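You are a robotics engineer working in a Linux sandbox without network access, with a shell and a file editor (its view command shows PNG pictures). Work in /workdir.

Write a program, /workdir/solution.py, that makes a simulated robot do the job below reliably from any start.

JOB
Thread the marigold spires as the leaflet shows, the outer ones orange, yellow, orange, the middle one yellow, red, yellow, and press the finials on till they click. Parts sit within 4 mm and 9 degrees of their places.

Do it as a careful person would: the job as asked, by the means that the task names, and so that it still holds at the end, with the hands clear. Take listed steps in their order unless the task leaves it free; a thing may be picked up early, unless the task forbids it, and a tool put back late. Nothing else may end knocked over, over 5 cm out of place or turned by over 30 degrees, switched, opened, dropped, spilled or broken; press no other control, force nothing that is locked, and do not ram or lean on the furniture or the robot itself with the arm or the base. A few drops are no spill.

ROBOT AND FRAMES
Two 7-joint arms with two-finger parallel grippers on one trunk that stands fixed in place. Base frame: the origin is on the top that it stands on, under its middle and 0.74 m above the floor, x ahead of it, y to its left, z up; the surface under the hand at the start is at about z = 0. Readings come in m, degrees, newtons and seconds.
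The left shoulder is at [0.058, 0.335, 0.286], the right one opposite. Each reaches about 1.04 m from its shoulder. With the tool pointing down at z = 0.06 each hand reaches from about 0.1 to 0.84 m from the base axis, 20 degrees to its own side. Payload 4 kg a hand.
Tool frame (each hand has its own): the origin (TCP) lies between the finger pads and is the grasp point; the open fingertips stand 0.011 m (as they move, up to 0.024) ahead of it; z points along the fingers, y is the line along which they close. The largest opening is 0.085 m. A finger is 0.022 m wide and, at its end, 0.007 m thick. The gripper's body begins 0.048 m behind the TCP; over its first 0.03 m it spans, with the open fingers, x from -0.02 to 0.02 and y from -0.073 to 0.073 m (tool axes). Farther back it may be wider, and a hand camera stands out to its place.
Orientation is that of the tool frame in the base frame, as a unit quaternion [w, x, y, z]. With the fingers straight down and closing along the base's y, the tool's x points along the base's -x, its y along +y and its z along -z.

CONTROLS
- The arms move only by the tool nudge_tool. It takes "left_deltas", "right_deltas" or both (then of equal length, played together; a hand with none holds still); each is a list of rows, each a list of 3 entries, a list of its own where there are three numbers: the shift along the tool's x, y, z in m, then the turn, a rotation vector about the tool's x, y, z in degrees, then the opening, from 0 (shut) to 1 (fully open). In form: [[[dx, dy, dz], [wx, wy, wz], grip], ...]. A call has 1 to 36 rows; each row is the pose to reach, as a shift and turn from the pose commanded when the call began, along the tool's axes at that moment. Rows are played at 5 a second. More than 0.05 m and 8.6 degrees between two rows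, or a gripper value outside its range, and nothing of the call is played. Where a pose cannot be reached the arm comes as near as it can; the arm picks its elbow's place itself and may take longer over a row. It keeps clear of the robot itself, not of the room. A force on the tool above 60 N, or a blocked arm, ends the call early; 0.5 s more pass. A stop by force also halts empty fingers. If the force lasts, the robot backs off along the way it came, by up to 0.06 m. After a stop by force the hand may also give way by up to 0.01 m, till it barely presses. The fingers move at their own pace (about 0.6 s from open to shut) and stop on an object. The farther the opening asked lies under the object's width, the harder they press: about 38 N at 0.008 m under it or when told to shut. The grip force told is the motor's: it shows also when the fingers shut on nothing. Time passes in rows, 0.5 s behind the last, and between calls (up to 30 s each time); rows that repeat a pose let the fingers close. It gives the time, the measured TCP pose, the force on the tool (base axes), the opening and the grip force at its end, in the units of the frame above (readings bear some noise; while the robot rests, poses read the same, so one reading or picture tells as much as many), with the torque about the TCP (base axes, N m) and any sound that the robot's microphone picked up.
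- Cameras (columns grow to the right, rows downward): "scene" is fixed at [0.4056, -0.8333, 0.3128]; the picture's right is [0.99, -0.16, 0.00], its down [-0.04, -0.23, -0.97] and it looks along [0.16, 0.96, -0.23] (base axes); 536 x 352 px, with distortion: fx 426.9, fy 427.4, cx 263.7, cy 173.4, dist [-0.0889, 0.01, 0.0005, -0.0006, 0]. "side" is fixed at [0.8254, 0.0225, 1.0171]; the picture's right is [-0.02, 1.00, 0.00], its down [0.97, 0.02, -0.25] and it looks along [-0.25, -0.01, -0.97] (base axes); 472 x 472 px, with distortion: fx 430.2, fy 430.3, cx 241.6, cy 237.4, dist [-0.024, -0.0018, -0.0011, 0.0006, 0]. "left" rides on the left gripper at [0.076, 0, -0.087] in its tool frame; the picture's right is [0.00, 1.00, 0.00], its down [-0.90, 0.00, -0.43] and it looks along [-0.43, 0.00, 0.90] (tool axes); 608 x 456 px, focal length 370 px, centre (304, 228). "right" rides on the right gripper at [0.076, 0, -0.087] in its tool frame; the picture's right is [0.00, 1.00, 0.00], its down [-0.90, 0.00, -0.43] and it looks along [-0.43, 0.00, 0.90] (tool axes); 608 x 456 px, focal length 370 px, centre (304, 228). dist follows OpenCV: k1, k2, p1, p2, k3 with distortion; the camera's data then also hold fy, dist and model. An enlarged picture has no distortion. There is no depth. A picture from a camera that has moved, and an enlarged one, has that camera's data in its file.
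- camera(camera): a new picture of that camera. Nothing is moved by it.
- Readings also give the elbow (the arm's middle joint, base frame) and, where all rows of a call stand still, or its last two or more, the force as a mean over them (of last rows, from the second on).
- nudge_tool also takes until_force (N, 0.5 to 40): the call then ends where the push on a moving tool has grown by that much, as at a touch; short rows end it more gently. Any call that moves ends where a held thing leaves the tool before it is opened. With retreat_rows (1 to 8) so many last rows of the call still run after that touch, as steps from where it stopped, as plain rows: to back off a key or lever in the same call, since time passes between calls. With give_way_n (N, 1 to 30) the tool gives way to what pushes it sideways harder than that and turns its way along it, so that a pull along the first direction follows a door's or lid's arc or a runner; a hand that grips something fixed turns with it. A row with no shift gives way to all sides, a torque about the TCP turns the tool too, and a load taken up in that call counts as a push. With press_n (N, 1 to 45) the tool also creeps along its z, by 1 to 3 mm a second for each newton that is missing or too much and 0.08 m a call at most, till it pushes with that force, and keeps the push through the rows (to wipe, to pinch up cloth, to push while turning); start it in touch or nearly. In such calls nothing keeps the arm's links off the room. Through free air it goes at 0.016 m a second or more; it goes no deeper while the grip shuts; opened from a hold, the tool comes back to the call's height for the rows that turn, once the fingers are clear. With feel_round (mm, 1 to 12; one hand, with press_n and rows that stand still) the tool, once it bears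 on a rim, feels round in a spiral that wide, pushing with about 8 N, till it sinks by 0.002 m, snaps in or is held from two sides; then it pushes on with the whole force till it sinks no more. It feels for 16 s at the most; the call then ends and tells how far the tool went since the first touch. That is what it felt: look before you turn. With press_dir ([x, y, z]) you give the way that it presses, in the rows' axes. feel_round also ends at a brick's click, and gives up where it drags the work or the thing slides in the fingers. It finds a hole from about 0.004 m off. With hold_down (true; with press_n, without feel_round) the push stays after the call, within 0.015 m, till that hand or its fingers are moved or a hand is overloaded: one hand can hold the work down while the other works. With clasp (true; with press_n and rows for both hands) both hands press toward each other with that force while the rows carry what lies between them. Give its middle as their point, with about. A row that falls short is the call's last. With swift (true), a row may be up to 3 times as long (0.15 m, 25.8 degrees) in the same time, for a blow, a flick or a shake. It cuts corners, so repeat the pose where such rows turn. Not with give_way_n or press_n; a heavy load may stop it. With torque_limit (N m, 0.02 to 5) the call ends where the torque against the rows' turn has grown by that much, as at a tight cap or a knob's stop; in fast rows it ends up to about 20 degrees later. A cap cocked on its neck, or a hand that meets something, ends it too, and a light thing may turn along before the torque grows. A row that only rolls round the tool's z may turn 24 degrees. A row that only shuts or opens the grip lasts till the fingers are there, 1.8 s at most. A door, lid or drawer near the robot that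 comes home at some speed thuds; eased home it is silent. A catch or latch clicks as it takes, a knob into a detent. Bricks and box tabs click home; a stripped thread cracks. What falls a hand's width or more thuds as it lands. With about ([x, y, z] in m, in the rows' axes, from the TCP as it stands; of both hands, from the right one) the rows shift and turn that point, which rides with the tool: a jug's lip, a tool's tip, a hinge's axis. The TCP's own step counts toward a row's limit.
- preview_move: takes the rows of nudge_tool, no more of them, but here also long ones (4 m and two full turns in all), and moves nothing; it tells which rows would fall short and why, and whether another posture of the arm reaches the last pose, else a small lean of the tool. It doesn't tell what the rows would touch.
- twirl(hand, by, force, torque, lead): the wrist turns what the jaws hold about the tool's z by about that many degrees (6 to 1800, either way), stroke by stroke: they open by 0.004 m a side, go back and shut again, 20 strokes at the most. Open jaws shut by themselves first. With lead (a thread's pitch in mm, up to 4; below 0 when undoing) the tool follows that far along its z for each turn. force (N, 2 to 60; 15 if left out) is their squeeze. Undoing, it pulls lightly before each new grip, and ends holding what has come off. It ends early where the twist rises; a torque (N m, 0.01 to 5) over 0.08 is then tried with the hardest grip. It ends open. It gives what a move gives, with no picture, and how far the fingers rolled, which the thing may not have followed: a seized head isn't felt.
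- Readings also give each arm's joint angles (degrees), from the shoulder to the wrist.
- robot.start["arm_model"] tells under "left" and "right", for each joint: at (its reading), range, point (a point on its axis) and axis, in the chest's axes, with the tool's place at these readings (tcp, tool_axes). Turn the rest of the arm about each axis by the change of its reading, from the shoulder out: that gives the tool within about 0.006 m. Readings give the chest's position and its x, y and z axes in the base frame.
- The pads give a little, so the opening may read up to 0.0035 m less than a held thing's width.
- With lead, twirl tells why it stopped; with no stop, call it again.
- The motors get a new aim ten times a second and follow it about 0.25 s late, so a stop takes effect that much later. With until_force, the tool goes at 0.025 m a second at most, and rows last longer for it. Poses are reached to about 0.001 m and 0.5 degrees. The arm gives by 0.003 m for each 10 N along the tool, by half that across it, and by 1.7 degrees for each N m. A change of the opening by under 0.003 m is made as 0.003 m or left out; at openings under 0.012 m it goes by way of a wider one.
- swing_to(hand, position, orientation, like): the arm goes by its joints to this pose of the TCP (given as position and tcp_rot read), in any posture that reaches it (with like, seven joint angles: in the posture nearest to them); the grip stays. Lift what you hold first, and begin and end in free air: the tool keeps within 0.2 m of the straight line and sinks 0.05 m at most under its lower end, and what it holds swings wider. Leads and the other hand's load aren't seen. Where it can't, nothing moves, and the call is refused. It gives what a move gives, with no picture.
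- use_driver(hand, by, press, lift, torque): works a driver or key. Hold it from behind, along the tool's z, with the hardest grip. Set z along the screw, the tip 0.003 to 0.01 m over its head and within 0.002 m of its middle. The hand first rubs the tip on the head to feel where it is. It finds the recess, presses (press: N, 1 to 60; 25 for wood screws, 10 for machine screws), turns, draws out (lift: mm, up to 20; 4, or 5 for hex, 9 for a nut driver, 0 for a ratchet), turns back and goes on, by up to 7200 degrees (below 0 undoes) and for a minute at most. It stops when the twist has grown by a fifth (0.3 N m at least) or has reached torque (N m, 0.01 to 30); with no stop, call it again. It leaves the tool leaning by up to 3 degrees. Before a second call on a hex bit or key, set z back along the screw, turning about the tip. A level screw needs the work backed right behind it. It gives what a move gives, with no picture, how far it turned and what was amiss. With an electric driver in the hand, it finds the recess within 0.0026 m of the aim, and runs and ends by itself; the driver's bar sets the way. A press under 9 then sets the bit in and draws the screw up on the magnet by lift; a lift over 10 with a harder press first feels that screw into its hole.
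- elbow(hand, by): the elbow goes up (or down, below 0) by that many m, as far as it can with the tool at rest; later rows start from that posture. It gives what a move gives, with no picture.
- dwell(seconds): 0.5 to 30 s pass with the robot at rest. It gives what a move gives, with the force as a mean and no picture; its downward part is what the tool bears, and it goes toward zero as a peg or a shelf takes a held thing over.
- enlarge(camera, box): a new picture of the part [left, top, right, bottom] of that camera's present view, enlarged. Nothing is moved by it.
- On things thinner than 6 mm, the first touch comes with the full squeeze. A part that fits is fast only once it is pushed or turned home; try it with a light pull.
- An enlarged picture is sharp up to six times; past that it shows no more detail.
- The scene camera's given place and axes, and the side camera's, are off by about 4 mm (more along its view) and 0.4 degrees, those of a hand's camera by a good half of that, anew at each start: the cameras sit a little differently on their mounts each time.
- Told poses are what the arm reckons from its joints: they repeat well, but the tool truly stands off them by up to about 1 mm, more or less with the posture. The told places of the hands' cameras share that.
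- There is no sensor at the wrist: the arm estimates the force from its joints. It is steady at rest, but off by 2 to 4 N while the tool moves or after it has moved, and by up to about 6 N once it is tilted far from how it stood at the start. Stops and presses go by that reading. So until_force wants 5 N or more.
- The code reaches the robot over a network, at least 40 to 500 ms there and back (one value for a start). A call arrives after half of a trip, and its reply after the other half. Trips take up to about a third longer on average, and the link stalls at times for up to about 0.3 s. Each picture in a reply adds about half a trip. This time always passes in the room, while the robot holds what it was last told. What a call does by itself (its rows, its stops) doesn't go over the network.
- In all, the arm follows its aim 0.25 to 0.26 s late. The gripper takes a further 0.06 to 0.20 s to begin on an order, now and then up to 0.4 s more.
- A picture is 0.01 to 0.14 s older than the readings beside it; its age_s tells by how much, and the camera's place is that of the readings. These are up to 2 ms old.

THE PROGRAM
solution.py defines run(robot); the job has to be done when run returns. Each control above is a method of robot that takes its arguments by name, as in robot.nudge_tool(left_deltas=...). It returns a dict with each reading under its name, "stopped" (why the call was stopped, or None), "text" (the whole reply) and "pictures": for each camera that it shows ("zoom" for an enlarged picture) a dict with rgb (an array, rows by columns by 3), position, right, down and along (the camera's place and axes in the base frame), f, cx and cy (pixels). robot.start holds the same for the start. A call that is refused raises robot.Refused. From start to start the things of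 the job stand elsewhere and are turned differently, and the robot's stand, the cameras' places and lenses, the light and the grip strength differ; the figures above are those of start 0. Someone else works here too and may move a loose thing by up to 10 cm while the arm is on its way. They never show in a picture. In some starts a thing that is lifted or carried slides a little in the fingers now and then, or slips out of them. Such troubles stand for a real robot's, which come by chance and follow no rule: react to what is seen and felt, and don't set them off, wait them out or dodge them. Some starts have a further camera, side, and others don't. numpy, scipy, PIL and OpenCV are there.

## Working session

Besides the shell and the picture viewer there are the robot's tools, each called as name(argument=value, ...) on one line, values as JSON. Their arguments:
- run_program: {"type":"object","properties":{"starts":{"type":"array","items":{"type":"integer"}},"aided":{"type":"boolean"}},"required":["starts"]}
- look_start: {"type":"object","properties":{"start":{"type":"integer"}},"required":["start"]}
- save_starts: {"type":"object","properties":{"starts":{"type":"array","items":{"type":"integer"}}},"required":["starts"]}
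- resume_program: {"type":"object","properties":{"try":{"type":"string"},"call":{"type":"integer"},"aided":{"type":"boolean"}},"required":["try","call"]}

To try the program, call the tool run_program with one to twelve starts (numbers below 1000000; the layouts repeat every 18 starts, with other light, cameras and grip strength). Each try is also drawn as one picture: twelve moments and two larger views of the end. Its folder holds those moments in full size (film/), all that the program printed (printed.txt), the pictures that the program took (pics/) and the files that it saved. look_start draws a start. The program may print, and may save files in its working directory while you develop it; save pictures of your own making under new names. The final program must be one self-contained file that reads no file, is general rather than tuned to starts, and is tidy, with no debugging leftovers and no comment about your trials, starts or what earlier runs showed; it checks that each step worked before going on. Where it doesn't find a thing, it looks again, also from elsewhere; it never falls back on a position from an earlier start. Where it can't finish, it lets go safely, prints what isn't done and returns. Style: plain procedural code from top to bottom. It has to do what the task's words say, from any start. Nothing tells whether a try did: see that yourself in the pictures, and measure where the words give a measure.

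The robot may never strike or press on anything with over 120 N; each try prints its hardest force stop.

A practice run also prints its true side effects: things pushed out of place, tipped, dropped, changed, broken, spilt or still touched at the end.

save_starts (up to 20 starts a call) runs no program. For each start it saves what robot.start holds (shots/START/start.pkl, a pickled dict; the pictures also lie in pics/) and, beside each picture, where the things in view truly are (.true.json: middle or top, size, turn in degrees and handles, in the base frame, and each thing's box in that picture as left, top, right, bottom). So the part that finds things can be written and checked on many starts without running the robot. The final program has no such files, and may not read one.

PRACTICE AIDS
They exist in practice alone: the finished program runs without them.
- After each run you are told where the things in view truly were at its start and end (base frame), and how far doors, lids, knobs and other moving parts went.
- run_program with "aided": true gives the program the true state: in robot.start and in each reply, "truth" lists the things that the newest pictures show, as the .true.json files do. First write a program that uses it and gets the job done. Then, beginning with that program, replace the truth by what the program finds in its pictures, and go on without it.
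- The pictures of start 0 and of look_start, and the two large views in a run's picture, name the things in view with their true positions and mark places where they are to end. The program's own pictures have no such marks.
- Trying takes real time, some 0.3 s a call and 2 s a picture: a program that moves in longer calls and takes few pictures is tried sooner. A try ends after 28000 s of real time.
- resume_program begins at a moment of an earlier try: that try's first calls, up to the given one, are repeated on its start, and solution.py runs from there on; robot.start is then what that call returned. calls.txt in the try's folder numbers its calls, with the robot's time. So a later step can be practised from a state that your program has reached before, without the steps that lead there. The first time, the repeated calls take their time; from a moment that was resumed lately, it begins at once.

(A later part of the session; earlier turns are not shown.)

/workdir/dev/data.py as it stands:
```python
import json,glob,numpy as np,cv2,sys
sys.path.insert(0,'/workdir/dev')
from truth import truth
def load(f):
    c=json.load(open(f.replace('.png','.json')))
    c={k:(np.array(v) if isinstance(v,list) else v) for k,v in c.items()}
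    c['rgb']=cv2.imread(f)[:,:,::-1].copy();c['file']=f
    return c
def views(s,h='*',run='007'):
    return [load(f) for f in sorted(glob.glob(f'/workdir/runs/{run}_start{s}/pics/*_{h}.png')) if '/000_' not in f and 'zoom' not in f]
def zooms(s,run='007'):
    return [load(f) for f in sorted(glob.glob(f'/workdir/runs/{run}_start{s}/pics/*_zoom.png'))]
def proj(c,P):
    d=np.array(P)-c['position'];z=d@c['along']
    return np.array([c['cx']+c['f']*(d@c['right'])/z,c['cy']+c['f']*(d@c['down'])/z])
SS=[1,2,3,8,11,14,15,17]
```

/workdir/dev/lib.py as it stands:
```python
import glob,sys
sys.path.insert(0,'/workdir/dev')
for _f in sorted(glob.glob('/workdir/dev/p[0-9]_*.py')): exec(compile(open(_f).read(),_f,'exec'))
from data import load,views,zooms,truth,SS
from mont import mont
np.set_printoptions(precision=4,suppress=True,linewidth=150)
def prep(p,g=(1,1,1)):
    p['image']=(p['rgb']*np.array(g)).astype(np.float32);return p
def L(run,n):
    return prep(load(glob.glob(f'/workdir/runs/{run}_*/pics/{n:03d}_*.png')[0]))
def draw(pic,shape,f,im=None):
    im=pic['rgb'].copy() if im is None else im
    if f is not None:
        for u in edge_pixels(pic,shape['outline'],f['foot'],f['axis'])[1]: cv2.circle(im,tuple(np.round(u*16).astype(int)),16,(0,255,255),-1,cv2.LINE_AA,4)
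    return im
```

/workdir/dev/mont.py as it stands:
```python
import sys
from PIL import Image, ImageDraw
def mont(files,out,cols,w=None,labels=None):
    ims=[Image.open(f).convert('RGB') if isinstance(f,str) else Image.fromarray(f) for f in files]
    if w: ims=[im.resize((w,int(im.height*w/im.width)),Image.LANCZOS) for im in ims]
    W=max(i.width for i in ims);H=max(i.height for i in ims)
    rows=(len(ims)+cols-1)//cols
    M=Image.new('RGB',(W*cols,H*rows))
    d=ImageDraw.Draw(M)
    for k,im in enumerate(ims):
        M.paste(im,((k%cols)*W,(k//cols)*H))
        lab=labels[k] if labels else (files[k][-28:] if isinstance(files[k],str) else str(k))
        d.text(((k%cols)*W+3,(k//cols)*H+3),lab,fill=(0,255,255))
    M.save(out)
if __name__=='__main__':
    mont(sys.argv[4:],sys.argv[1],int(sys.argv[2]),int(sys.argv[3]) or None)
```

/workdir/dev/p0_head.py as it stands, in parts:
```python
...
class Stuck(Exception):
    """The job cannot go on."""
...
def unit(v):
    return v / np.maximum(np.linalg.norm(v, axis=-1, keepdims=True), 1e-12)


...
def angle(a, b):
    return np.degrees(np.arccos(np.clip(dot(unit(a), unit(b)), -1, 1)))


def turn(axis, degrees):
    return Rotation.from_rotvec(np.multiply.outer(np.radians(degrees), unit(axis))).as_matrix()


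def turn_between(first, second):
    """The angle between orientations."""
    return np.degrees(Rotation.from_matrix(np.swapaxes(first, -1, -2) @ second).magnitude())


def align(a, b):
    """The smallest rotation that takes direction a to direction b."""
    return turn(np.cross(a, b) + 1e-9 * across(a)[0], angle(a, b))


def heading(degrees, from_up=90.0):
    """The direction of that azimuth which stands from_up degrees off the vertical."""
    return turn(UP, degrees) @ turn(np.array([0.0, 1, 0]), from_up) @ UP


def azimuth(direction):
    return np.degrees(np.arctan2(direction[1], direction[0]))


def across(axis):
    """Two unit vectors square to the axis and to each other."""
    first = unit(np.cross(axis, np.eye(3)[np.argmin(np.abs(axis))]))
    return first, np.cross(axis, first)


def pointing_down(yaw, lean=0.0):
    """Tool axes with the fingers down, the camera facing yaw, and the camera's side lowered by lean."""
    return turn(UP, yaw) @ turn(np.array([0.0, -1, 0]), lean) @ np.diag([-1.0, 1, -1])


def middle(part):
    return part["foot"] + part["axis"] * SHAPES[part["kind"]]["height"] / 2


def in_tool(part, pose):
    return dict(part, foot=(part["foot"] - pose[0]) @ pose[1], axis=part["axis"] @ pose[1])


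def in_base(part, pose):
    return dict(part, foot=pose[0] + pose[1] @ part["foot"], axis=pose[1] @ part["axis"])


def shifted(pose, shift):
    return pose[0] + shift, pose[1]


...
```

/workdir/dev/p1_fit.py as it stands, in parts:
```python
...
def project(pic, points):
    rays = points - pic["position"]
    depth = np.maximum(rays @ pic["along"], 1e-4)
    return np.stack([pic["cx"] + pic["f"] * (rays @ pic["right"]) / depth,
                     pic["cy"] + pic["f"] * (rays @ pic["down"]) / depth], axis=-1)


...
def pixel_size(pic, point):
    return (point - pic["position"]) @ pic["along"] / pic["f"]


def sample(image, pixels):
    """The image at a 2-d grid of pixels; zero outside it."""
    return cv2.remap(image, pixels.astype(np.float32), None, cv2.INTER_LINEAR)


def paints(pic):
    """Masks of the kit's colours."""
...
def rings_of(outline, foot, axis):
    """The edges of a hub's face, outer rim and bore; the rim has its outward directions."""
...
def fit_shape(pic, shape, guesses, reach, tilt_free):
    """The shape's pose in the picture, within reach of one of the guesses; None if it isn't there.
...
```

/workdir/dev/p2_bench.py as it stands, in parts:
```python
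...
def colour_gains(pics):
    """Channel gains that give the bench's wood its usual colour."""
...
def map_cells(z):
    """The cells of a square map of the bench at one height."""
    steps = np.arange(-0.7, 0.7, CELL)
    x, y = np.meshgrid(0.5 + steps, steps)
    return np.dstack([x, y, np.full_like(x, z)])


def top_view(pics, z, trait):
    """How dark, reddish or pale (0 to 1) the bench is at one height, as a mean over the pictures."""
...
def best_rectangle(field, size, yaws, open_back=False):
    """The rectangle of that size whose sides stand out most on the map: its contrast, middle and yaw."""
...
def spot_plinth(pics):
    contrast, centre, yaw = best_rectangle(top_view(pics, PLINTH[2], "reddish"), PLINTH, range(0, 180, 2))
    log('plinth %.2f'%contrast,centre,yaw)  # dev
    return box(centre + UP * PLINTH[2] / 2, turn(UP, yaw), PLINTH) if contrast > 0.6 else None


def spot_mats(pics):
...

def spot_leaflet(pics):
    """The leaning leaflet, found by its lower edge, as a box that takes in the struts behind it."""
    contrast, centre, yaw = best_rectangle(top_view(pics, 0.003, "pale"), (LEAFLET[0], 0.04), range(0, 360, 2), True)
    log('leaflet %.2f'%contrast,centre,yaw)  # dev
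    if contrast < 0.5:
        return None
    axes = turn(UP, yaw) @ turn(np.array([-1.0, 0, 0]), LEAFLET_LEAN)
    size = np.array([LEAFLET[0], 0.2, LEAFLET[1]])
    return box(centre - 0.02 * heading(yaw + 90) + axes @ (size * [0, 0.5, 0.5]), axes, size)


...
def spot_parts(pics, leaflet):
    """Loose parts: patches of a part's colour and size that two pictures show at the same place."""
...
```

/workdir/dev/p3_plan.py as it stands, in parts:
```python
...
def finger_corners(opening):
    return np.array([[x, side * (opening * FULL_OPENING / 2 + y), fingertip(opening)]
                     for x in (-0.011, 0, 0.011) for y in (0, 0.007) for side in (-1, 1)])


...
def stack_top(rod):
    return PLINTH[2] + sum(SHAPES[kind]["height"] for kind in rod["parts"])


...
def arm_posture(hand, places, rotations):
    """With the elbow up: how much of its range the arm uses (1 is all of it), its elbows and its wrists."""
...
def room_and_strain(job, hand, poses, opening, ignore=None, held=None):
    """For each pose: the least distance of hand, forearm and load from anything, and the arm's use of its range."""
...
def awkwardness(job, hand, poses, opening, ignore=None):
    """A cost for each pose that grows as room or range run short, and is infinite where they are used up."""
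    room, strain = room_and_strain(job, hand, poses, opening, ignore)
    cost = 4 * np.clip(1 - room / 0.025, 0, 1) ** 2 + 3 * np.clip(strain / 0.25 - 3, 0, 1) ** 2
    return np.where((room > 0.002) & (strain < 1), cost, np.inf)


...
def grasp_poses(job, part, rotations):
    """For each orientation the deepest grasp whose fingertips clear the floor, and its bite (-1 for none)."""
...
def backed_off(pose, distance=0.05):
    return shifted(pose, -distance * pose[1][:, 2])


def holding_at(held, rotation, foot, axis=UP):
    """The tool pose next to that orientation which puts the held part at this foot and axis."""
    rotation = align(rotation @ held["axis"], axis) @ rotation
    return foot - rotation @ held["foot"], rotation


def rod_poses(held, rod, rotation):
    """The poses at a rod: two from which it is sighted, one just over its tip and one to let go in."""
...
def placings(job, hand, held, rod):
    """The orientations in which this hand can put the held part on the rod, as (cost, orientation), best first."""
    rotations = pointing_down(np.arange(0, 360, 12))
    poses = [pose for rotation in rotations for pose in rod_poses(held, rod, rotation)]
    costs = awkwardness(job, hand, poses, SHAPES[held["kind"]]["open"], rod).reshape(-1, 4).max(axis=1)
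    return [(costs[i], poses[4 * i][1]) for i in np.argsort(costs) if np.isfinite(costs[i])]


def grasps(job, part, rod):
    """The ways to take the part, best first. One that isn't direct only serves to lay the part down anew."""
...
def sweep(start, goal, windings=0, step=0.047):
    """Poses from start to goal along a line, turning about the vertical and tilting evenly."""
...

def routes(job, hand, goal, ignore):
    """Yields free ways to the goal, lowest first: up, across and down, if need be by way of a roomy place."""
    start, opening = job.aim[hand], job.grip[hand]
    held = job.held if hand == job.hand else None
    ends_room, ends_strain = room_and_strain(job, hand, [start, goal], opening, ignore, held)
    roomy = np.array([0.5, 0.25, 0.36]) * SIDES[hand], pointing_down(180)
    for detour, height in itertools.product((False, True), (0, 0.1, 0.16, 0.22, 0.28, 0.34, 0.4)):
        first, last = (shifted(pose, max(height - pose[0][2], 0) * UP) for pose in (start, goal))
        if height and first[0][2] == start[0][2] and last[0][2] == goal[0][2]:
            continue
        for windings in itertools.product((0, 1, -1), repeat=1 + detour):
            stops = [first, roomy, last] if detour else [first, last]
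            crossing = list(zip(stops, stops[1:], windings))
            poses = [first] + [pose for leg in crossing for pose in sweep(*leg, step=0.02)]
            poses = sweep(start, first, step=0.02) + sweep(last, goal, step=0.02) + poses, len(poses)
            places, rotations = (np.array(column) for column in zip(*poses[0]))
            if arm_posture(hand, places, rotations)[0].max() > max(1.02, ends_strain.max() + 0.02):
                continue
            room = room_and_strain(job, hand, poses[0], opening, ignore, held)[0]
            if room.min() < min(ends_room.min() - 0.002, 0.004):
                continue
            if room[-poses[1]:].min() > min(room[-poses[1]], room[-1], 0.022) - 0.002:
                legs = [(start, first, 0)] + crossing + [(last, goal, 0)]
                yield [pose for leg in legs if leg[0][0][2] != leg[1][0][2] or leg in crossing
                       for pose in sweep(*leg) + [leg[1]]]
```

```bash
cd /workdir/dev; python3 - <<'E'
s=open('p3_plan.py').read()
i=s.index('def routes(')
s=s[:i]+'''def routes(job, hand, goal, ignore):
    """Yields free ways to the goal, lowest first: up, across and down, if need be by way of a roomy place."""
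    start, load = job.aim[hand], (job.grip[hand], ignore, job.held if hand == job.hand else None)
    room, strain = room_and_strain(job, hand, [start, goal], *load)
    least_room, most_strain = min(room.min() - 0.002, 0.004), max(strain.max() + 0.02, 1.02)
    heights = np.unique(np.maximum([0.05, 0.1, 0.16, 0.22, 0.28, 0.34, 0.4], min(start[0][2], goal[0][2])))
    roomy = np.array([0.5, 0.25, 0.36]) * SIDES[hand], pointing_down(180)
    for detour, height in itertools.product(([], [roomy]), heights):
        first, last = (shifted(pose, max(height - pose[0][2], 0) * UP) for pose in (start, goal))
        stops = [first] + detour + [last]
        for windings in itertools.product((0, 1, -1), repeat=len(stops) - 1):
            legs = [(start, first, 0), *zip(stops, stops[1:], windings), (last, goal, 0)]
            climb, *crossing, drop = (sweep(*leg, step=0.02) for leg in legs)
            poses = climb + sum(crossing, []) + drop
            if arm_posture(hand, *map(np.array, zip(*poses)))[0].max() > most_strain:
                continue
            room = room_and_strain(job, hand, poses, *load)[0]
            on_the_way = room[len(climb) - 1:-len(drop)]
            if room.min() > least_room and on_the_way.min() > min(on_the_way[0], on_the_way[-1], 0.022) - 0.002:
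                yield [pose for leg in legs if leg[0][0][2] != leg[1][0][2] or leg[0][1] is not leg[1][1]
                       for pose in sweep(*leg) + [leg[1]]] or sweep(start, goal)


'''
open('p3_plan.py','w').write(s)
E
cat > p4_move.py <<'E'
# ---------------------------------------------------------------- moving and looking

def measured_pose(job, hand):
    w, x, y, z = job.reading[hand + "_tcp_rot"]
    return np.array(job.reading[hand + "_position"]), Rotation.from_quat([x, y, z, w]).as_matrix()


def rows_for(job, hand, poses):
    place, axes = job.aim[hand]
    return [[((position - place) @ axes).tolist(),
             Rotation.from_matrix(axes.T @ rotation).as_rotvec(degrees=True).tolist(), job.grip[hand]]
            for position, rotation in poses]


def move(job, ways, **guard):
    """Takes each hand named along its poses. False if the robot stopped or fell short."""
    count = max(len(poses) for poses in ways.values())
    for first in range(0, count, 20):
        picks = range(first, min(first + 20, count))
        piece = {hand: [poses[min(i, len(poses) - 1)] for i in picks] for hand, poses in ways.items()}
        job.reading = job.robot.nudge_tool(
            **{hand + "_deltas": rows_for(job, hand, poses) for hand, poses in piece.items()}, **guard)
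        job.heard += str(job.reading.get("heard", ""))
        short = bool(job.reading["stopped"]) or "short" in job.reading["text"]
        for hand, poses in piece.items():
            job.aim[hand] = measured_pose(job, hand) if short else poses[-1]
            log("move", hand, len(poses), poses[-1][0], "err", ((measured_pose(job, hand)[0] - poses[-1][0]) * 1000).round(1), round(turn_between(measured_pose(job, hand)[1], poses[-1][1]), 1), "F", job.reading[hand + "_ft_force"], job.reading[hand + "_opening"], job.reading[hand + "_finger_force"], np.round(job.reading[hand + "_joint angles"]).astype(int), [line[:150] for line in job.reading["text"].split("\n") if not line.startswith(("left_", "right_", "chest", "time"))] or "", "t=%.0f" % job.reading["time"])  # dev
        if short:
            return False
    return True


def go(job, hand, goal, step=0.03, **guard):
    """A straight move that settles at its end."""
    return move(job, {hand: sweep(job.aim[hand], goal, step=step) + [goal]}, **guard)


def feel_to(job, hand, goal):
    """A slow straight move that ends at a touch; False if it did."""
    return move(job, {hand: sweep(job.aim[hand], goal, step=0.005)}, until_force=6.5)


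def set_fingers(job, hand, opening):
    job.grip[hand] = opening
    move(job, {hand: [job.aim[hand]] * 4})


def travel(job, hand, goal, ignore=None, then=()):
    """Goes to the goal by a free way, if the arm can follow it and reach the poses after it.

    Gives None where there is no such way and nothing has moved, else whether the hand arrived.
    """
    for way in itertools.islice(routes(job, hand, goal, ignore), 3):
        poses = way[:0:-(len(way) // 30 + 1)][::-1] + list(then)
        verdict = job.robot.preview_move(**{hand + "_deltas": rows_for(job, hand, poses or way)})["text"]
        if "every row is in reach" in verdict:
            return move(job, {hand: way})
        log("preview", hand, goal[0], verdict[:300])  # dev
    log("no way", hand, goal[0])  # dev
    return None


def travel_to_any(job, hand, options, ignore=None):
    """Travels to the first pose of the first option that can be reached. Gives that option on arrival."""
    for poses in options[:6]:
        arrived = travel(job, hand, poses[0], ignore, poses[1:])
        if arrived is not None:
            return poses if arrived else None
    return None


def survey_pose(hand, place, variant=0):
    """A pose of the survey; later variants look from a little elsewhere."""
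    sign = (0, 1, -1)[variant % 3]
    position = (np.array(place[:3]) + sign * np.array([-0.02, 0.015, 0])) * SIDES[hand]
    return position, pointing_down(180 + 25 * sign, place[3])


def rest(job, hand):
    """Takes the hand up and aside."""
    goal = survey_pose(hand, SURVEY[0])
    for _ in range(3):
        if np.linalg.norm(job.aim[hand][0] - goal[0]) < 0.005 or travel(job, hand, goal):
            return
        move(job, {hand: sweep(job.aim[hand], backed_off(job.aim[hand], 0.04))})
    swing_to_rest(job, hand)


def swing_to_rest(job, hand):
    """Straight up, then by the joints to the resting pose with the elbow up and the wrist in mid-range."""
    move(job, {hand: sweep(job.aim[hand], shifted(job.aim[hand], max(0.41 - job.aim[hand][0][2], 0) * UP))})
    position, rotation = survey_pose(hand, SURVEY[0])
    x, y, z, w = Rotation.from_matrix(rotation).as_quat().tolist()
    job.reading = job.robot.swing_to(hand=hand, position=position.tolist(), orientation=[w, x, y, z], like=ELBOW_UP)
    job.aim[hand] = measured_pose(job, hand)
    log("swing", hand, job.aim[hand][0] - position, job.reading[hand + "_joint angles"], job.reading["stopped"])  # dev


def take_turn(job, hand):
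    """Makes this the working hand and gets the other one out of its way."""
    if job.hand not in (None, hand):
        rest(job, job.hand)
    job.hand = hand


def developed(job, hand, pic):
    """The picture with its colours balanced and its camera's place corrected."""
    pic = dict(pic, **{key: np.array(pic[key]) for key in ("position", "right", "down", "along")})
    pic["axes"] = np.column_stack([pic["right"], pic["down"], pic["along"]])
    pic["position"] = pic["position"] + pic["axes"] @ job.camera_error.get(hand, np.zeros(3))
    pic["image"] = (pic["rgb"] * job.gains[hand]).astype(np.float32)
    return pic


def close_up(job, hand, point, field):
    """An enlarged picture of that width of field around the point."""
    place, axes = measured_pose(job, hand)
    lens = job.lenses[hand]
    centre = project(lens, (point - place) @ axes)
    size = np.array(lens["rgb"].shape[1::-1])
    half = size / 2 * np.clip(field / pixel_size(lens, (point - place) @ axes) / size[0], 1 / 6, 1)
    centre = np.clip(centre, half, size - half)
    frame = np.round([*(centre - half), *(centre + half)]).astype(int).tolist()
    reply = job.robot.enlarge(camera=hand, box=frame)
    job.truth = reply.get("truth")  # dev
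    return developed(job, hand, reply["pictures"]["zoom"])


def lens_in_tool(job, hand):
    """The hand camera's data in tool axes."""
    place, axes = measured_pose(job, hand)
    pic = job.robot.start["pictures"][hand]
    return dict(pic, position=(pic["position"] - place) @ axes,
                **{key: pic[key] @ axes for key in ("right", "down", "along")})


E
cat > p5_look.py <<'E'
# ---------------------------------------------------------------- finding things

def survey(job):
    """Looks the bench over from above and notes the plinth, the mats, the leaflet and the loose parts."""
    if job.hand is not None:
        rest(job, job.hand)
    for hand in HANDS:
        if job.held is None or hand != job.hand:
            job.grip[hand] = 1.0
    shots = {hand: [] for hand in HANDS}
    for place in SURVEY[1:] + SURVEY[:1]:
        poses = {hand: survey_pose(hand, place, job.surveys * (place != SURVEY[0])) for hand in HANDS}
        move(job, {hand: sweep(job.aim[hand], poses[hand]) + [poses[hand]] for hand in HANDS})
        for hand in HANDS:
            shots[hand].append(job.robot.camera(camera=hand)["pictures"][hand])
    job.surveys += 1
    for hand in HANDS:
        if hand not in job.gains:
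            job.gains[hand] = colour_gains(shots[hand])
    pics = [developed(job, hand, pic) for hand in HANDS for pic in shots[hand]]
    plinth = spot_plinth(pics)
    if plinth is not None:
        note_plinth(job, plinth)
    if job.plinth is not None:
        job.leaflet = spot_leaflet(pics, job.plinth) or job.leaflet
    if job.leaflet is not None:
        job.mats = job.mats if len(job.mats) == 2 else spot_mats(pics)
        job.parts = [part for part in spot_parts(pics, job.leaflet)
                     if all(np.linalg.norm((part["foot"] - rod["tip"])[:2]) > 0.032 for rod in job.rods)]
    log("survey", [(part["kind"], part["foot"][:2].round(3).tolist(), round(float(part["score"]), 2)) for part in job.parts])  # dev


def note_plinth(job, plinth):
    """Takes over the plinth's place; the rods keep their order."""
    lengthwise = plinth["axes"][:, 0]
    if job.plinth is not None and lengthwise @ (job.rods[2]["tip"] - job.rods[0]["tip"]) < 0:
        lengthwise = -lengthwise
    job.plinth = plinth
    for step, rod in zip((-1, 0, 1), job.rods):
        rod["tip"] = plinth["centre"] * [1, 1, 0] + step * ROD_PITCH * lengthwise + ROD_TIP * UP


def sight_rod(job, hand, rod):
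    """The line of sight to the rod's tip as (picture, direction), or None."""
    bare = np.clip(ROD_TIP - stack_top(rod) - 0.002, 0.008, 0.03)
    shape = dict(SHAPES["rod"], outline=np.maximum(SHAPES["rod"]["outline"], [0, -bare]))
    pic = close_up(job, hand, rod["tip"], 0.06)
    fit = fit_shape(pic, shape, [(rod["tip"], UP)], 0.015, 0.5)
    return fit and (pic, unit(fit["foot"] - pic["position"]))


def sight_planes(direction):
    """Normals of the two planes through a line of sight; a rod's flanks tell the upright one best."""
    level = unit(np.cross(direction, UP))
    return np.array([level, 0.3 * np.cross(direction, level)])


def locate_rod(job, rod, sightings):
    """Moves the rod's tip to where the lines of sight meet. False if they don't."""
    planes = [sight_planes(direction) for _, direction in sightings]
    sides = np.concatenate([normals @ pic["position"] for normals, (pic, _) in zip(planes, sightings)])
    planes = np.concatenate(planes)
    tip = np.linalg.lstsq(planes, sides, rcond=None)[0]
    log("rod", tip, "moved", (tip - rod["tip"]) * 1000, "miss", np.abs(planes @ tip - sides).max() * 1000)  # dev
    if abs(tip[2] - ROD_TIP) > 0.005 or np.abs(planes @ tip - sides).max() > 0.001:
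        return False
    rod["tip"] = tip
    return True


def calibrate(job, hand):
    """Finds how far the hand's camera sits off its told place by sighting one rod from all round."""
    rod, rows, sides = job.rods[1], [], []
    facing = azimuth(SHOULDER * SIDES[hand] - rod["tip"])
    for number, yaw in enumerate((-100, -35, 35, 100)):
        rotations = pointing_down(facing + yaw + np.array([0, 15, -15, 30, -30]), 10 * (number % 2))
        options = [[(rod["tip"] - rotation @ [0, 0.055 * (-1) ** number, 0.075], rotation)] for rotation in rotations]
        options = [poses for poses in options if np.isfinite(awkwardness(job, hand, poses, job.grip[hand])[0])]
        sighting = travel_to_any(job, hand, options) and sight_rod(job, hand, rod)
        if sighting:
            pic, direction = sighting
            for normal in across(direction):
                rows.append([*normal[:2], *(-normal @ pic["axes"])])
                sides.append(normal @ (pic["position"] - ROD_TIP * UP))
    if len(rows) < 6:
        return False
    rows = np.vstack([rows, 0.08 * np.eye(5)[2:]])
    answer = np.linalg.lstsq(rows, sides + [0, 0, 0], rcond=None)[0]
    miss = np.abs(rows[:-3] @ answer - sides).max()
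    log("calibrate", hand, len(sides), answer[:2], answer[2:] * 1000, "miss", miss * 1000)  # dev
    if miss > 0.0015:
        return False
    job.camera_error[hand] = answer[2:]
    shift = np.array([*answer[:2], ROD_TIP]) - rod["tip"]
    for rod in job.rods:
        rod["tip"] = rod["tip"] + shift
    return True


def shows_colour(pic, part):
    """Whether the picture has the part's own colour where its petals or leaves should be."""
    shape = SHAPES[part["kind"]]
    ring = np.array([[0.6, 0.8], [0.75, 0.65]]) * [shape["radius"], shape["height"]]
    pixels = project(pic, rings_of(ring, part["foot"], part["axis"])[0])
    paint = "green" if part["kind"] == "leaf" else part["kind"]
    share = sample(paints(pic)[paint].astype(np.float32), pixels[None]).mean()
    log("   colour %.2f" % share)  # dev
    return share > 0.6


def measure(job, hand, part, known):
    """The part with its pose as a close-up shows it, or None. Unless known, it may lie any way."""
    shape, centre = SHAPES[part["kind"]], middle(part)
    axes = [part["axis"]]
    if not known and part["kind"] == "finial":
        centre = centre * [1, 1, 0] + 0.018 * UP
        axes += [heading(yaw, tilt) for yaw in range(0, 360, 20) for tilt in (87, 114, 62)]
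    elif not known:
        axes += [heading(yaw, 20) for yaw in range(0, 360, 60)]
    pic = close_up(job, hand, centre + (part["kind"] != "finial") * shape["height"] / 2 * part["axis"],
                   0.075 if known else 0.11)
    guesses = [(centre - axis * shape["height"] / 2, axis) for axis in axes]
    fit = fit_shape(pic, shape, guesses, 0.01 if known else 0.022, 6 if known else 15)
    if fit is None:
        return None
    seen = dict(part, measured=True, **fit)
    log("measure", part["kind"], middle(seen), "tilt %.1f az %.0f" % (angle(seen["axis"], UP), azimuth(seen["axis"])), "truth", min([(round(1000 * float(np.linalg.norm(t["centre"] - middle(seen))), 1), ((middle(seen) - t["centre"]) * 1000).round(1).tolist(), t["tilt"]) for t in job.truth or []], default=""))  # dev
    if np.linalg.norm(middle(seen) - centre) > 0.035 or part["kind"] != "finial" and not shows_colour(pic, seen):
        return None
    return seen


def measure_lying(job, hand, part, known):
    """Renews a loose part's pose from a close-up; a slight tilt is taken for flat. False if it isn't there."""
    seen = measure(job, hand, part, known)
    if seen is None:
        return False
    if angle(seen["axis"], UP) < 7:
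        shown_at = SHAPES[part["kind"]]["outline"][:, 1].mean()
        seen.update(foot=seen["foot"] + shown_at * (seen["axis"] - UP), axis=UP)
    part.update(seen)
    return True


def measure_held(job, hand):
    """Renews the held part's pose in the fingers from a close-up."""
    pose = measured_pose(job, hand)
    seen = measure(job, hand, in_base(job.held, pose), True) or measure(job, hand, in_base(job.held, pose), False)
    if seen is not None:
        job.held = in_tool(seen, pose)
        log("held", job.held["foot"] * 1000, job.held["axis"])  # dev
    return seen is not None


def inspect(job, part):
    """Brings a camera near the part and measures it, and with it any finial beside it."""
    options = []
    for hand, lean in itertools.product(HANDS, (0, 20, -42)):
        poses = [(middle(part) - 0.12 * rotation[:, 2], rotation)
                 for rotation in pointing_down(np.arange(0, 360, 15), lean)]
        costs = awkwardness(job, hand, poses, SHAPES[part["kind"]]["open"]) + abs(lean) / 10 + 2 * (hand != job.hand)
        options += [(cost + turn_between(job.aim[hand][1], pose[1]) / 150, hand, pose)
                    for cost, pose in zip(costs, poses) if np.isfinite(cost)]
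    options.sort(key=lambda option: option[0])
    if not options or not get_ready(job, options[0][1]):
        return False
    job.grip[job.hand] = SHAPES[part["kind"]]["open"]
    if not travel_to_any(job, job.hand, [[pose] for _, hand, pose in options if hand == job.hand][::2]):
        return False
    for other in job.parts:
        if other["kind"] == "finial" and other is not part and not other.get("measured"):
            if np.linalg.norm(other["foot"] - part["foot"]) < 0.08:
                measure_lying(job, job.hand, other, False)
    return measure_lying(job, job.hand, part, False)


def get_ready(job, hand):
    take_turn(job, hand)
    return hand in job.camera_error or calibrate(job, hand)


E
cat > p6_job.py <<'E'
# ---------------------------------------------------------------- the job

def still_holding(job):
    """Whether the fingers are still held apart by the part; forgets it if not."""
    if job.held is not None:
        spare = job.reading[job.hand + "_opening"] - job.grip[job.hand] * FULL_OPENING
        if spare < 0.002 or job.reading[job.hand + "_finger_force"] < 4:
            log("LOST")  # dev
            job.held = None
    return job.held is not None


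def let_go(job):
    if job.held is not None:
        opening, job.held = SHAPES[job.held["kind"]]["open"], None
        set_fingers(job, job.hand, opening)


def approach(job, part, rod):
    """Brings open fingers to just short of the part. Gives the grasp, or None."""
    shape = SHAPES[part["kind"]]
    for _ in range(3):
        options, grasp = grasps(job, part, rod), None
        for option in options[:16:2]:
            if not get_ready(job, option["hand"]):
                return None
            job.grip[job.hand] = shape["open"]
            arrived = travel(job, job.hand, backed_off(option["pose"]),
                             then=[option["pose"], shifted(option["pose"], 0.04 * UP)])
            if arrived is not None:
                grasp = option if arrived else None
                break
        before = dict(part)
        if grasp is None or not measure_lying(job, job.hand, part, True):
            return None
        log("grasp", grasp["hand"], "slant", grasp["slant"], "direct", grasp["direct"], "cost", grasp["cost"], "z", grasp["pose"][1][:, 2], "x", grasp["pose"][1][:, 0])  # dev
        poses, bites = grasp_poses(job, part, (align(before["axis"], part["axis"]) @ grasp["pose"][1])[None])
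        enough = bites[0] > shape["least_bite"] - (0.0011 if grasp["direct"] else 1)
        roomy = np.isfinite(awkwardness(job, job.hand, poses, shape["open"], part)[0])
        if enough and roomy and angle(before["axis"], part["axis"]) < 10:
            return dict(grasp, pose=poses[0])
    return None


def grip(job, part, pose):
    """Goes down round the part, shuts the fingers on it and lifts it."""
    hand = job.hand
    if not go(job, hand, backed_off(pose, 0.035)):
        return False
    feel_to(job, hand, pose)
    seen = measure(job, hand, part, True)
    if np.linalg.norm(job.aim[hand][0] - pose[0]) > 0.003 or seen is None \
            or np.linalg.norm(middle(seen) - middle(part)) > 0.006:
        go(job, hand, backed_off(pose))
        return False
    job.held = in_tool(part, measured_pose(job, hand))
    job.parts = [other for other in job.parts if other is not part]
    set_fingers(job, hand, SHAPES[part["kind"]]["shut"])
    if still_holding(job):
        go(job, hand, shifted(job.aim[hand], 0.04 * UP))
    if still_holding(job):
        return True
    set_fingers(job, hand, SHAPES[part["kind"]]["open"])
    go(job, hand, backed_off(job.aim[hand]))
    return False


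def lay_down(job, rod):
    """Lays the held part on a free spot of a mat, turned so that it is easy to take for the rod."""
    hand, shape = job.hand, SHAPES[job.held["kind"]]
    spots = [mat["centre"] + mat["axes"] @ [x, y, MAT[2] / 2] for mat in job.mats
             for x in (0, -0.07, 0.07) for y in (0, -0.07, 0.07)]
    spots.sort(key=lambda spot: np.linalg.norm(spot - [0.42, 0, 0]))
    spots = [spot for spot in spots if all(np.linalg.norm(middle(part) - spot) > 0.062 for part in job.parts)]
    options = []
    for spot, yaw, tilt in itertools.product(spots[:4], range(0, 360, 30), (0, 87)):
        axis = heading(yaw, tilt)
        foot = spot + (0.001 * UP if tilt == 0 else shape["radius"] * UP - axis * shape["height"] / 2)
        start = turn(UP, yaw - azimuth(pointing_down(0) @ job.held["axis"]) * (tilt > 0)) @ pointing_down(0)
        pose = holding_at(job.held, start, foot, axis)
        poses = [shifted(pose, 0.04 * UP), pose, backed_off(pose)]
        cost = awkwardness(job, hand, poses, shape["open"]).max()
        lowest = (pose[0] + finger_corners(shape["open"]) @ pose[1].T)[:, 2].min()
        if np.isfinite(cost) and pose[1][2, 2] < -0.55 and lowest > MAT[2] - 0.001:
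            part = dict(kind=job.held["kind"], foot=foot, axis=axis, score=2.0)
            options.append((cost + min([grasp["cost"] for grasp in grasps(job, part, rod)[:1]], default=99), poses, part))
    options.sort(key=lambda option: option[0])
    log("lay down", [(round(float(o[0]), 1), o[2]["foot"].round(3).tolist(), o[2]["axis"].round(2).tolist()) for o in options[:3]])  # dev
    poses = travel_to_any(job, hand, [option[1] for option in options])
    if poses is None or not still_holding(job):
        return False
    feel_to(job, hand, poses[1])
    part = in_base(job.held, job.aim[hand])
    let_go(job)
    go(job, hand, backed_off(job.aim[hand]))
    job.parts.append(dict(kind=part["kind"], foot=middle(part) * [1, 1, 0] + MAT[2] * UP, axis=UP, score=2.0))
    return True


def line_up(job, rod):
    """Measures the held part and the rod and brings the bore just over the tip. Gives the pose to let go in."""
    hand = job.hand
    options = sorted(placings(job, hand, job.held, rod),
                     key=lambda option: option[0] + turn_between(job.aim[hand][1], option[1]) / 150
                     + 5 * sum(turn_between(failed, option[1]) < 25 for failed in rod["failed"]))
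    poses = travel_to_any(job, hand, [rod_poses(job.held, rod, rotation) for _, rotation in options], rod)
    if not (still_holding(job) and poses and measure_held(job, hand)):
        return None
    rotation, poses = poses[0][1], rod_poses(job.held, rod, poses[0][1])
    if turn_between(rotation, poses[0][1]) > 12:
        return None
    rod["failed"].append(rotation)
    sightings = [sight_rod(job, hand, rod)]
    sightings.append(go(job, hand, poses[1]) and sight_rod(job, hand, rod))
    if not any(sightings):
        survey(job)
    if not all(sightings) or not locate_rod(job, rod, sightings):
        return None
    for _ in range(4):
        over, last = rod_poses(job.held, rod, rotation)[2:]
        if np.linalg.norm(over[0] - job.aim[hand][0]) < 0.0012 and turn_between(over[1], job.aim[hand][1]) < 1.2:
            return last if move(job, {hand: [over]}) else None
        level = shifted(over, (job.aim[hand][0] - over[0])[2].clip(0) * UP)
        move(job, {hand: sweep(job.aim[hand], level, step=0.03) + sweep(level, over, step=0.015) + [over]})
        if not (still_holding(job) and measure_held(job, hand)):
            return None
    return None


def lower(job, rod, last):
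    """Lowers the held part over the rod; False, and back above it, if the tip has missed the bore."""
    hand, start = job.hand, job.aim[job.hand]
    for _ in range(3):
        if feel_to(job, hand, last) or not still_holding(job):
            break
        if in_base(job.held, job.aim[hand])["foot"][2] > rod["tip"][2] - 0.0035:
            go(job, hand, shifted(start, 0.01 * UP))
            return False
        if job.held["kind"] == "finial":
            break
    return True


def clicked(job):
    return "snap" in job.heard or "click" in job.heard


def press(job, most_force):
    """Presses down in short steps till there is a click, that force is reached or the hand sinks too far."""
    hand = job.hand
    height, force = measured_pose(job, hand)[0][2], job.reading[hand + "_ft_force"][2]
    for _ in range(20):
        if (clicked(job) or job.reading[hand + "_ft_force"][2] - force > most_force
                or measured_pose(job, hand)[0][2] < height - 0.008):
            break
        move(job, {hand: [shifted(job.aim[hand], -0.002 * UP)] * 2})
    go(job, hand, (np.append(job.aim[hand][0][:2], measured_pose(job, hand)[0][2] + 0.001), job.aim[hand][1]))


def press_with_palm(job, rod):
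    """Presses a finial that sits on its rod home with the palm of the open hand."""
    hand = job.hand
    job.grip[hand] = 1.0
    options = [[(rod["tip"] + rise * UP, rotation) for rise in (0.07, -0.025)]
               for rotation in pointing_down(np.arange(0, 360, 10))]
    costs = [awkwardness(job, hand, poses, 1.0, rod).max() for poses in options]
    poses = travel_to_any(job, hand, [options[i] for i in np.argsort(costs) if np.isfinite(costs[i])])
    if poses:
        if not feel_to(job, hand, poses[1]):
            press(job, 50)
        go(job, hand, poses[0])


def put_on(job, rod):
    """Puts the held part on the rod and checks it there. If that fails, the part may still be held."""
    hand, kind = job.hand, job.held["kind"]
    rod["failed"] = []
    for _ in range(6):
        last = line_up(job, rod)
        if not still_holding(job):
            return False
        job.heard, over = "", job.aim[hand]
        if last is not None and lower(job, rod, last):
            break
    else:
        return False
    seated = dict(kind=kind, foot=rod["tip"] * [1, 1, 0] + stack_top(rod) * UP, axis=UP)
    if kind == "finial":
        press(job, 28)
    job.held = None
    set_fingers(job, hand, SHAPES[kind]["open"])
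    if kind != "finial":
        go(job, hand, shifted(over, 0.02 * UP))
        return shows_colour(close_up(job, hand, middle(seated), 0.1), seated)
    go(job, hand, backed_off(job.aim[hand]))
    seen = measure(job, hand, seated, True)
    if seen is None or np.linalg.norm(middle(seen) - middle(seated)) > 0.012:
        return False
    for _ in range(2):
        if not clicked(job):
            press_with_palm(job, rod)
    rod["clicked"] = clicked(job)
    return True


def troubles_near(job, part):
    return [failed for place, failed in job.troubles if np.linalg.norm((place - middle(part))[:2]) < 0.02]


def thread(job, kind, rod):
    """Gets one part of that kind onto the rod, looking again whenever something isn't as expected."""
    for _ in range(10):
        parts = [part for part in job.parts if part["kind"] == kind]
        if not parts:
            survey(job)
            continue
        part = max(parts, key=lambda part: part["score"] - len(troubles_near(job, part)))
        log("=== ", kind, "rod", job.rods.index(rod) if False else rod["tip"], "from", part["foot"])  # dev
        part["failed"] = [rotation for rotation in troubles_near(job, part) if rotation is not None]
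        grasp = inspect(job, part) and approach(job, part, rod)
        if not (grasp and grip(job, part, grasp["pose"])):
            job.troubles.append((middle(part), grasp["pose"][1] if grasp else None))
        elif grasp["direct"] and put_on(job, rod):
            rod["parts"].append(kind)
            return
        elif any(still_holding(job) and lay_down(job, rod) for _ in range(2)):
            continue
        if still_holding(job):
            raise Stuck(f"no place to lay down a part ({kind})")
        survey(job)
    raise Stuck(f"no part ({kind}) could be got onto its rod")


def run(robot):
    job = SimpleNamespace(
        robot=robot, reading=robot.start, heard="", hand=None, held=None, grip=dict.fromkeys(HANDS, 1.0),
        gains={}, camera_error={}, surveys=0, troubles=[], plinth=None, leaflet=None, mats=[], parts=[],
        rods=[dict(tip=None, parts=[], clicked=False) for _ in range(3)])
    job.aim = {hand: measured_pose(job, hand) for hand in HANDS}
    job.lenses = {hand: lens_in_tool(job, hand) for hand in HANDS}
    try:
        for hand in HANDS:
            swing_to_rest(job, hand)
        while job.leaflet is None:
            if job.surveys == 3:
                raise Stuck("the plinth or the leaflet was not found")
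            survey(job)
        if STAGE == "survey": return  # dev
        for layer in LAYERS:
            for kind, rod in zip(layer, job.rods):
                thread(job, kind, rod)
    except (Stuck, robot.Refused) as reason:
        print("Stopped:", reason)
    if job.hand is not None:
        if still_holding(job) and not lay_down(job, job.rods[1]):
            feel_to(job, job.hand, shifted(job.aim[job.hand], (0.03 - job.aim[job.hand][0][2]) * UP))
            let_go(job)
        rest(job, job.hand)
    for number, rod in enumerate(job.rods):
        missing = [layer[number] for layer in LAYERS[len(rod["parts"]):]]
        if missing or not rod["clicked"]:
            print(f"Not done on rod {number + 1}:", ", ".join(missing) or "no click was heard from the finial")
    print("end t=%.0f surveys %d troubles %d" % (job.reading["time"], job.surveys, len(job.troubles)))  # dev
E
python3 - <<'E'
s=open('p2_bench.py').read()
s=s.replace('def spot_leaflet(pics):','def spot_leaflet(pics, plinth):')
s=s.replace('''    contrast, centre, yaw = best_rectangle(top_view(pics, 0.003, "pale"), (LEAFLET[0], 0.04), range(0, 360, 2), True)
''','''    field = top_view(pics, 0.003, "pale") * (np.linalg.norm(map_cells(0) - plinth["centre"], axis=2) < 0.6)
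    contrast, centre, yaw = best_rectangle(field, (LEAFLET[0], 0.04), range(0, 360, 2), True)
''')
open('p2_bench.py','w').write(s)
E
cat > build.sh <<'E'
#!/bin/bash
# build.sh [final|survey|dev]
cd /workdir
if [ "$1" = final ]; then cat dev/p[0-9]_*.py | grep -v '# dev$' | python3 -c "
import sys,re
print(re.sub(r'\n{4,}','\n\n\n',sys.stdin.read()).rstrip())" > ${2:-solution.py}
else (cat dev/p[0-9]_*.py; echo "STAGE = '$1'") > solution.py; fi
python3 -m py_compile ${2:-solution.py} && wc -l ${2:-solution.py}
E
chmod +x build.sh; sed -i 's/^def prep/def log(*a): print(*a)\ndef prep/' lib.py; ./build.sh survey; python3 - <<'E'
from lib import *
for h in HANDS[:1]:
  for v in range(3):
    P=[survey_pose(h,p,v) for p in SURVEY];print(arm_posture(h,*map(np.array,zip(*P)))[0].round(2))
E
```

```text
1250 solution.py
[0.81 0.74 0.85 0.85 0.59 0.23 0.55]
[0.8  0.76 0.84 0.84 0.67 0.43 0.55]
[0.81 0.74 0.87 0.87 0.58 0.31 0.62]
```

```bash
cd /workdir; ls; ls dev; cat dev/build.sh; wc -l dev/p*.py
```

```text
__pycache__
dev
pics
runs
shots
solution.py
start0
build.sh
cal.py
col.py
data.py
kin.py
leaf.png
lib.py
m1.png
m2.png
m3.png
mont.py
p0_head.py
p1_fit.py
p2_bench.py
p3_plan.py
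p4_move.py
p5_look.py
p6_job.py
probe5.py
probelib.py
t1.py
t2.py
t3.py
t4.py
truth.py
#!/bin/bash
# build.sh [final|survey|dev]
cd /workdir
if [ "$1" = final ]; then cat dev/p[0-9]_*.py | grep -v '# dev$' | python3 -c "
import sys,re
print(re.sub(r'\n{4,}','\n\n\n',sys.stdin.read()).rstrip())" > ${2:-solution.py}
else (cat dev/p[0-9]_*.py; echo "STAGE = '$1'") > solution.py; fi
python3 -m py_compile ${2:-solution.py} && wc -l ${2:-solution.py}
  136 dev/p0_head.py
  205 dev/p1_fit.py
  117 dev/p2_bench.py
  211 dev/p3_plan.py
  136 dev/p4_move.py
  181 dev/p5_look.py
  263 dev/p6_job.py
  106 dev/probe5.py
   41 dev/probelib.py
 1396 total
```

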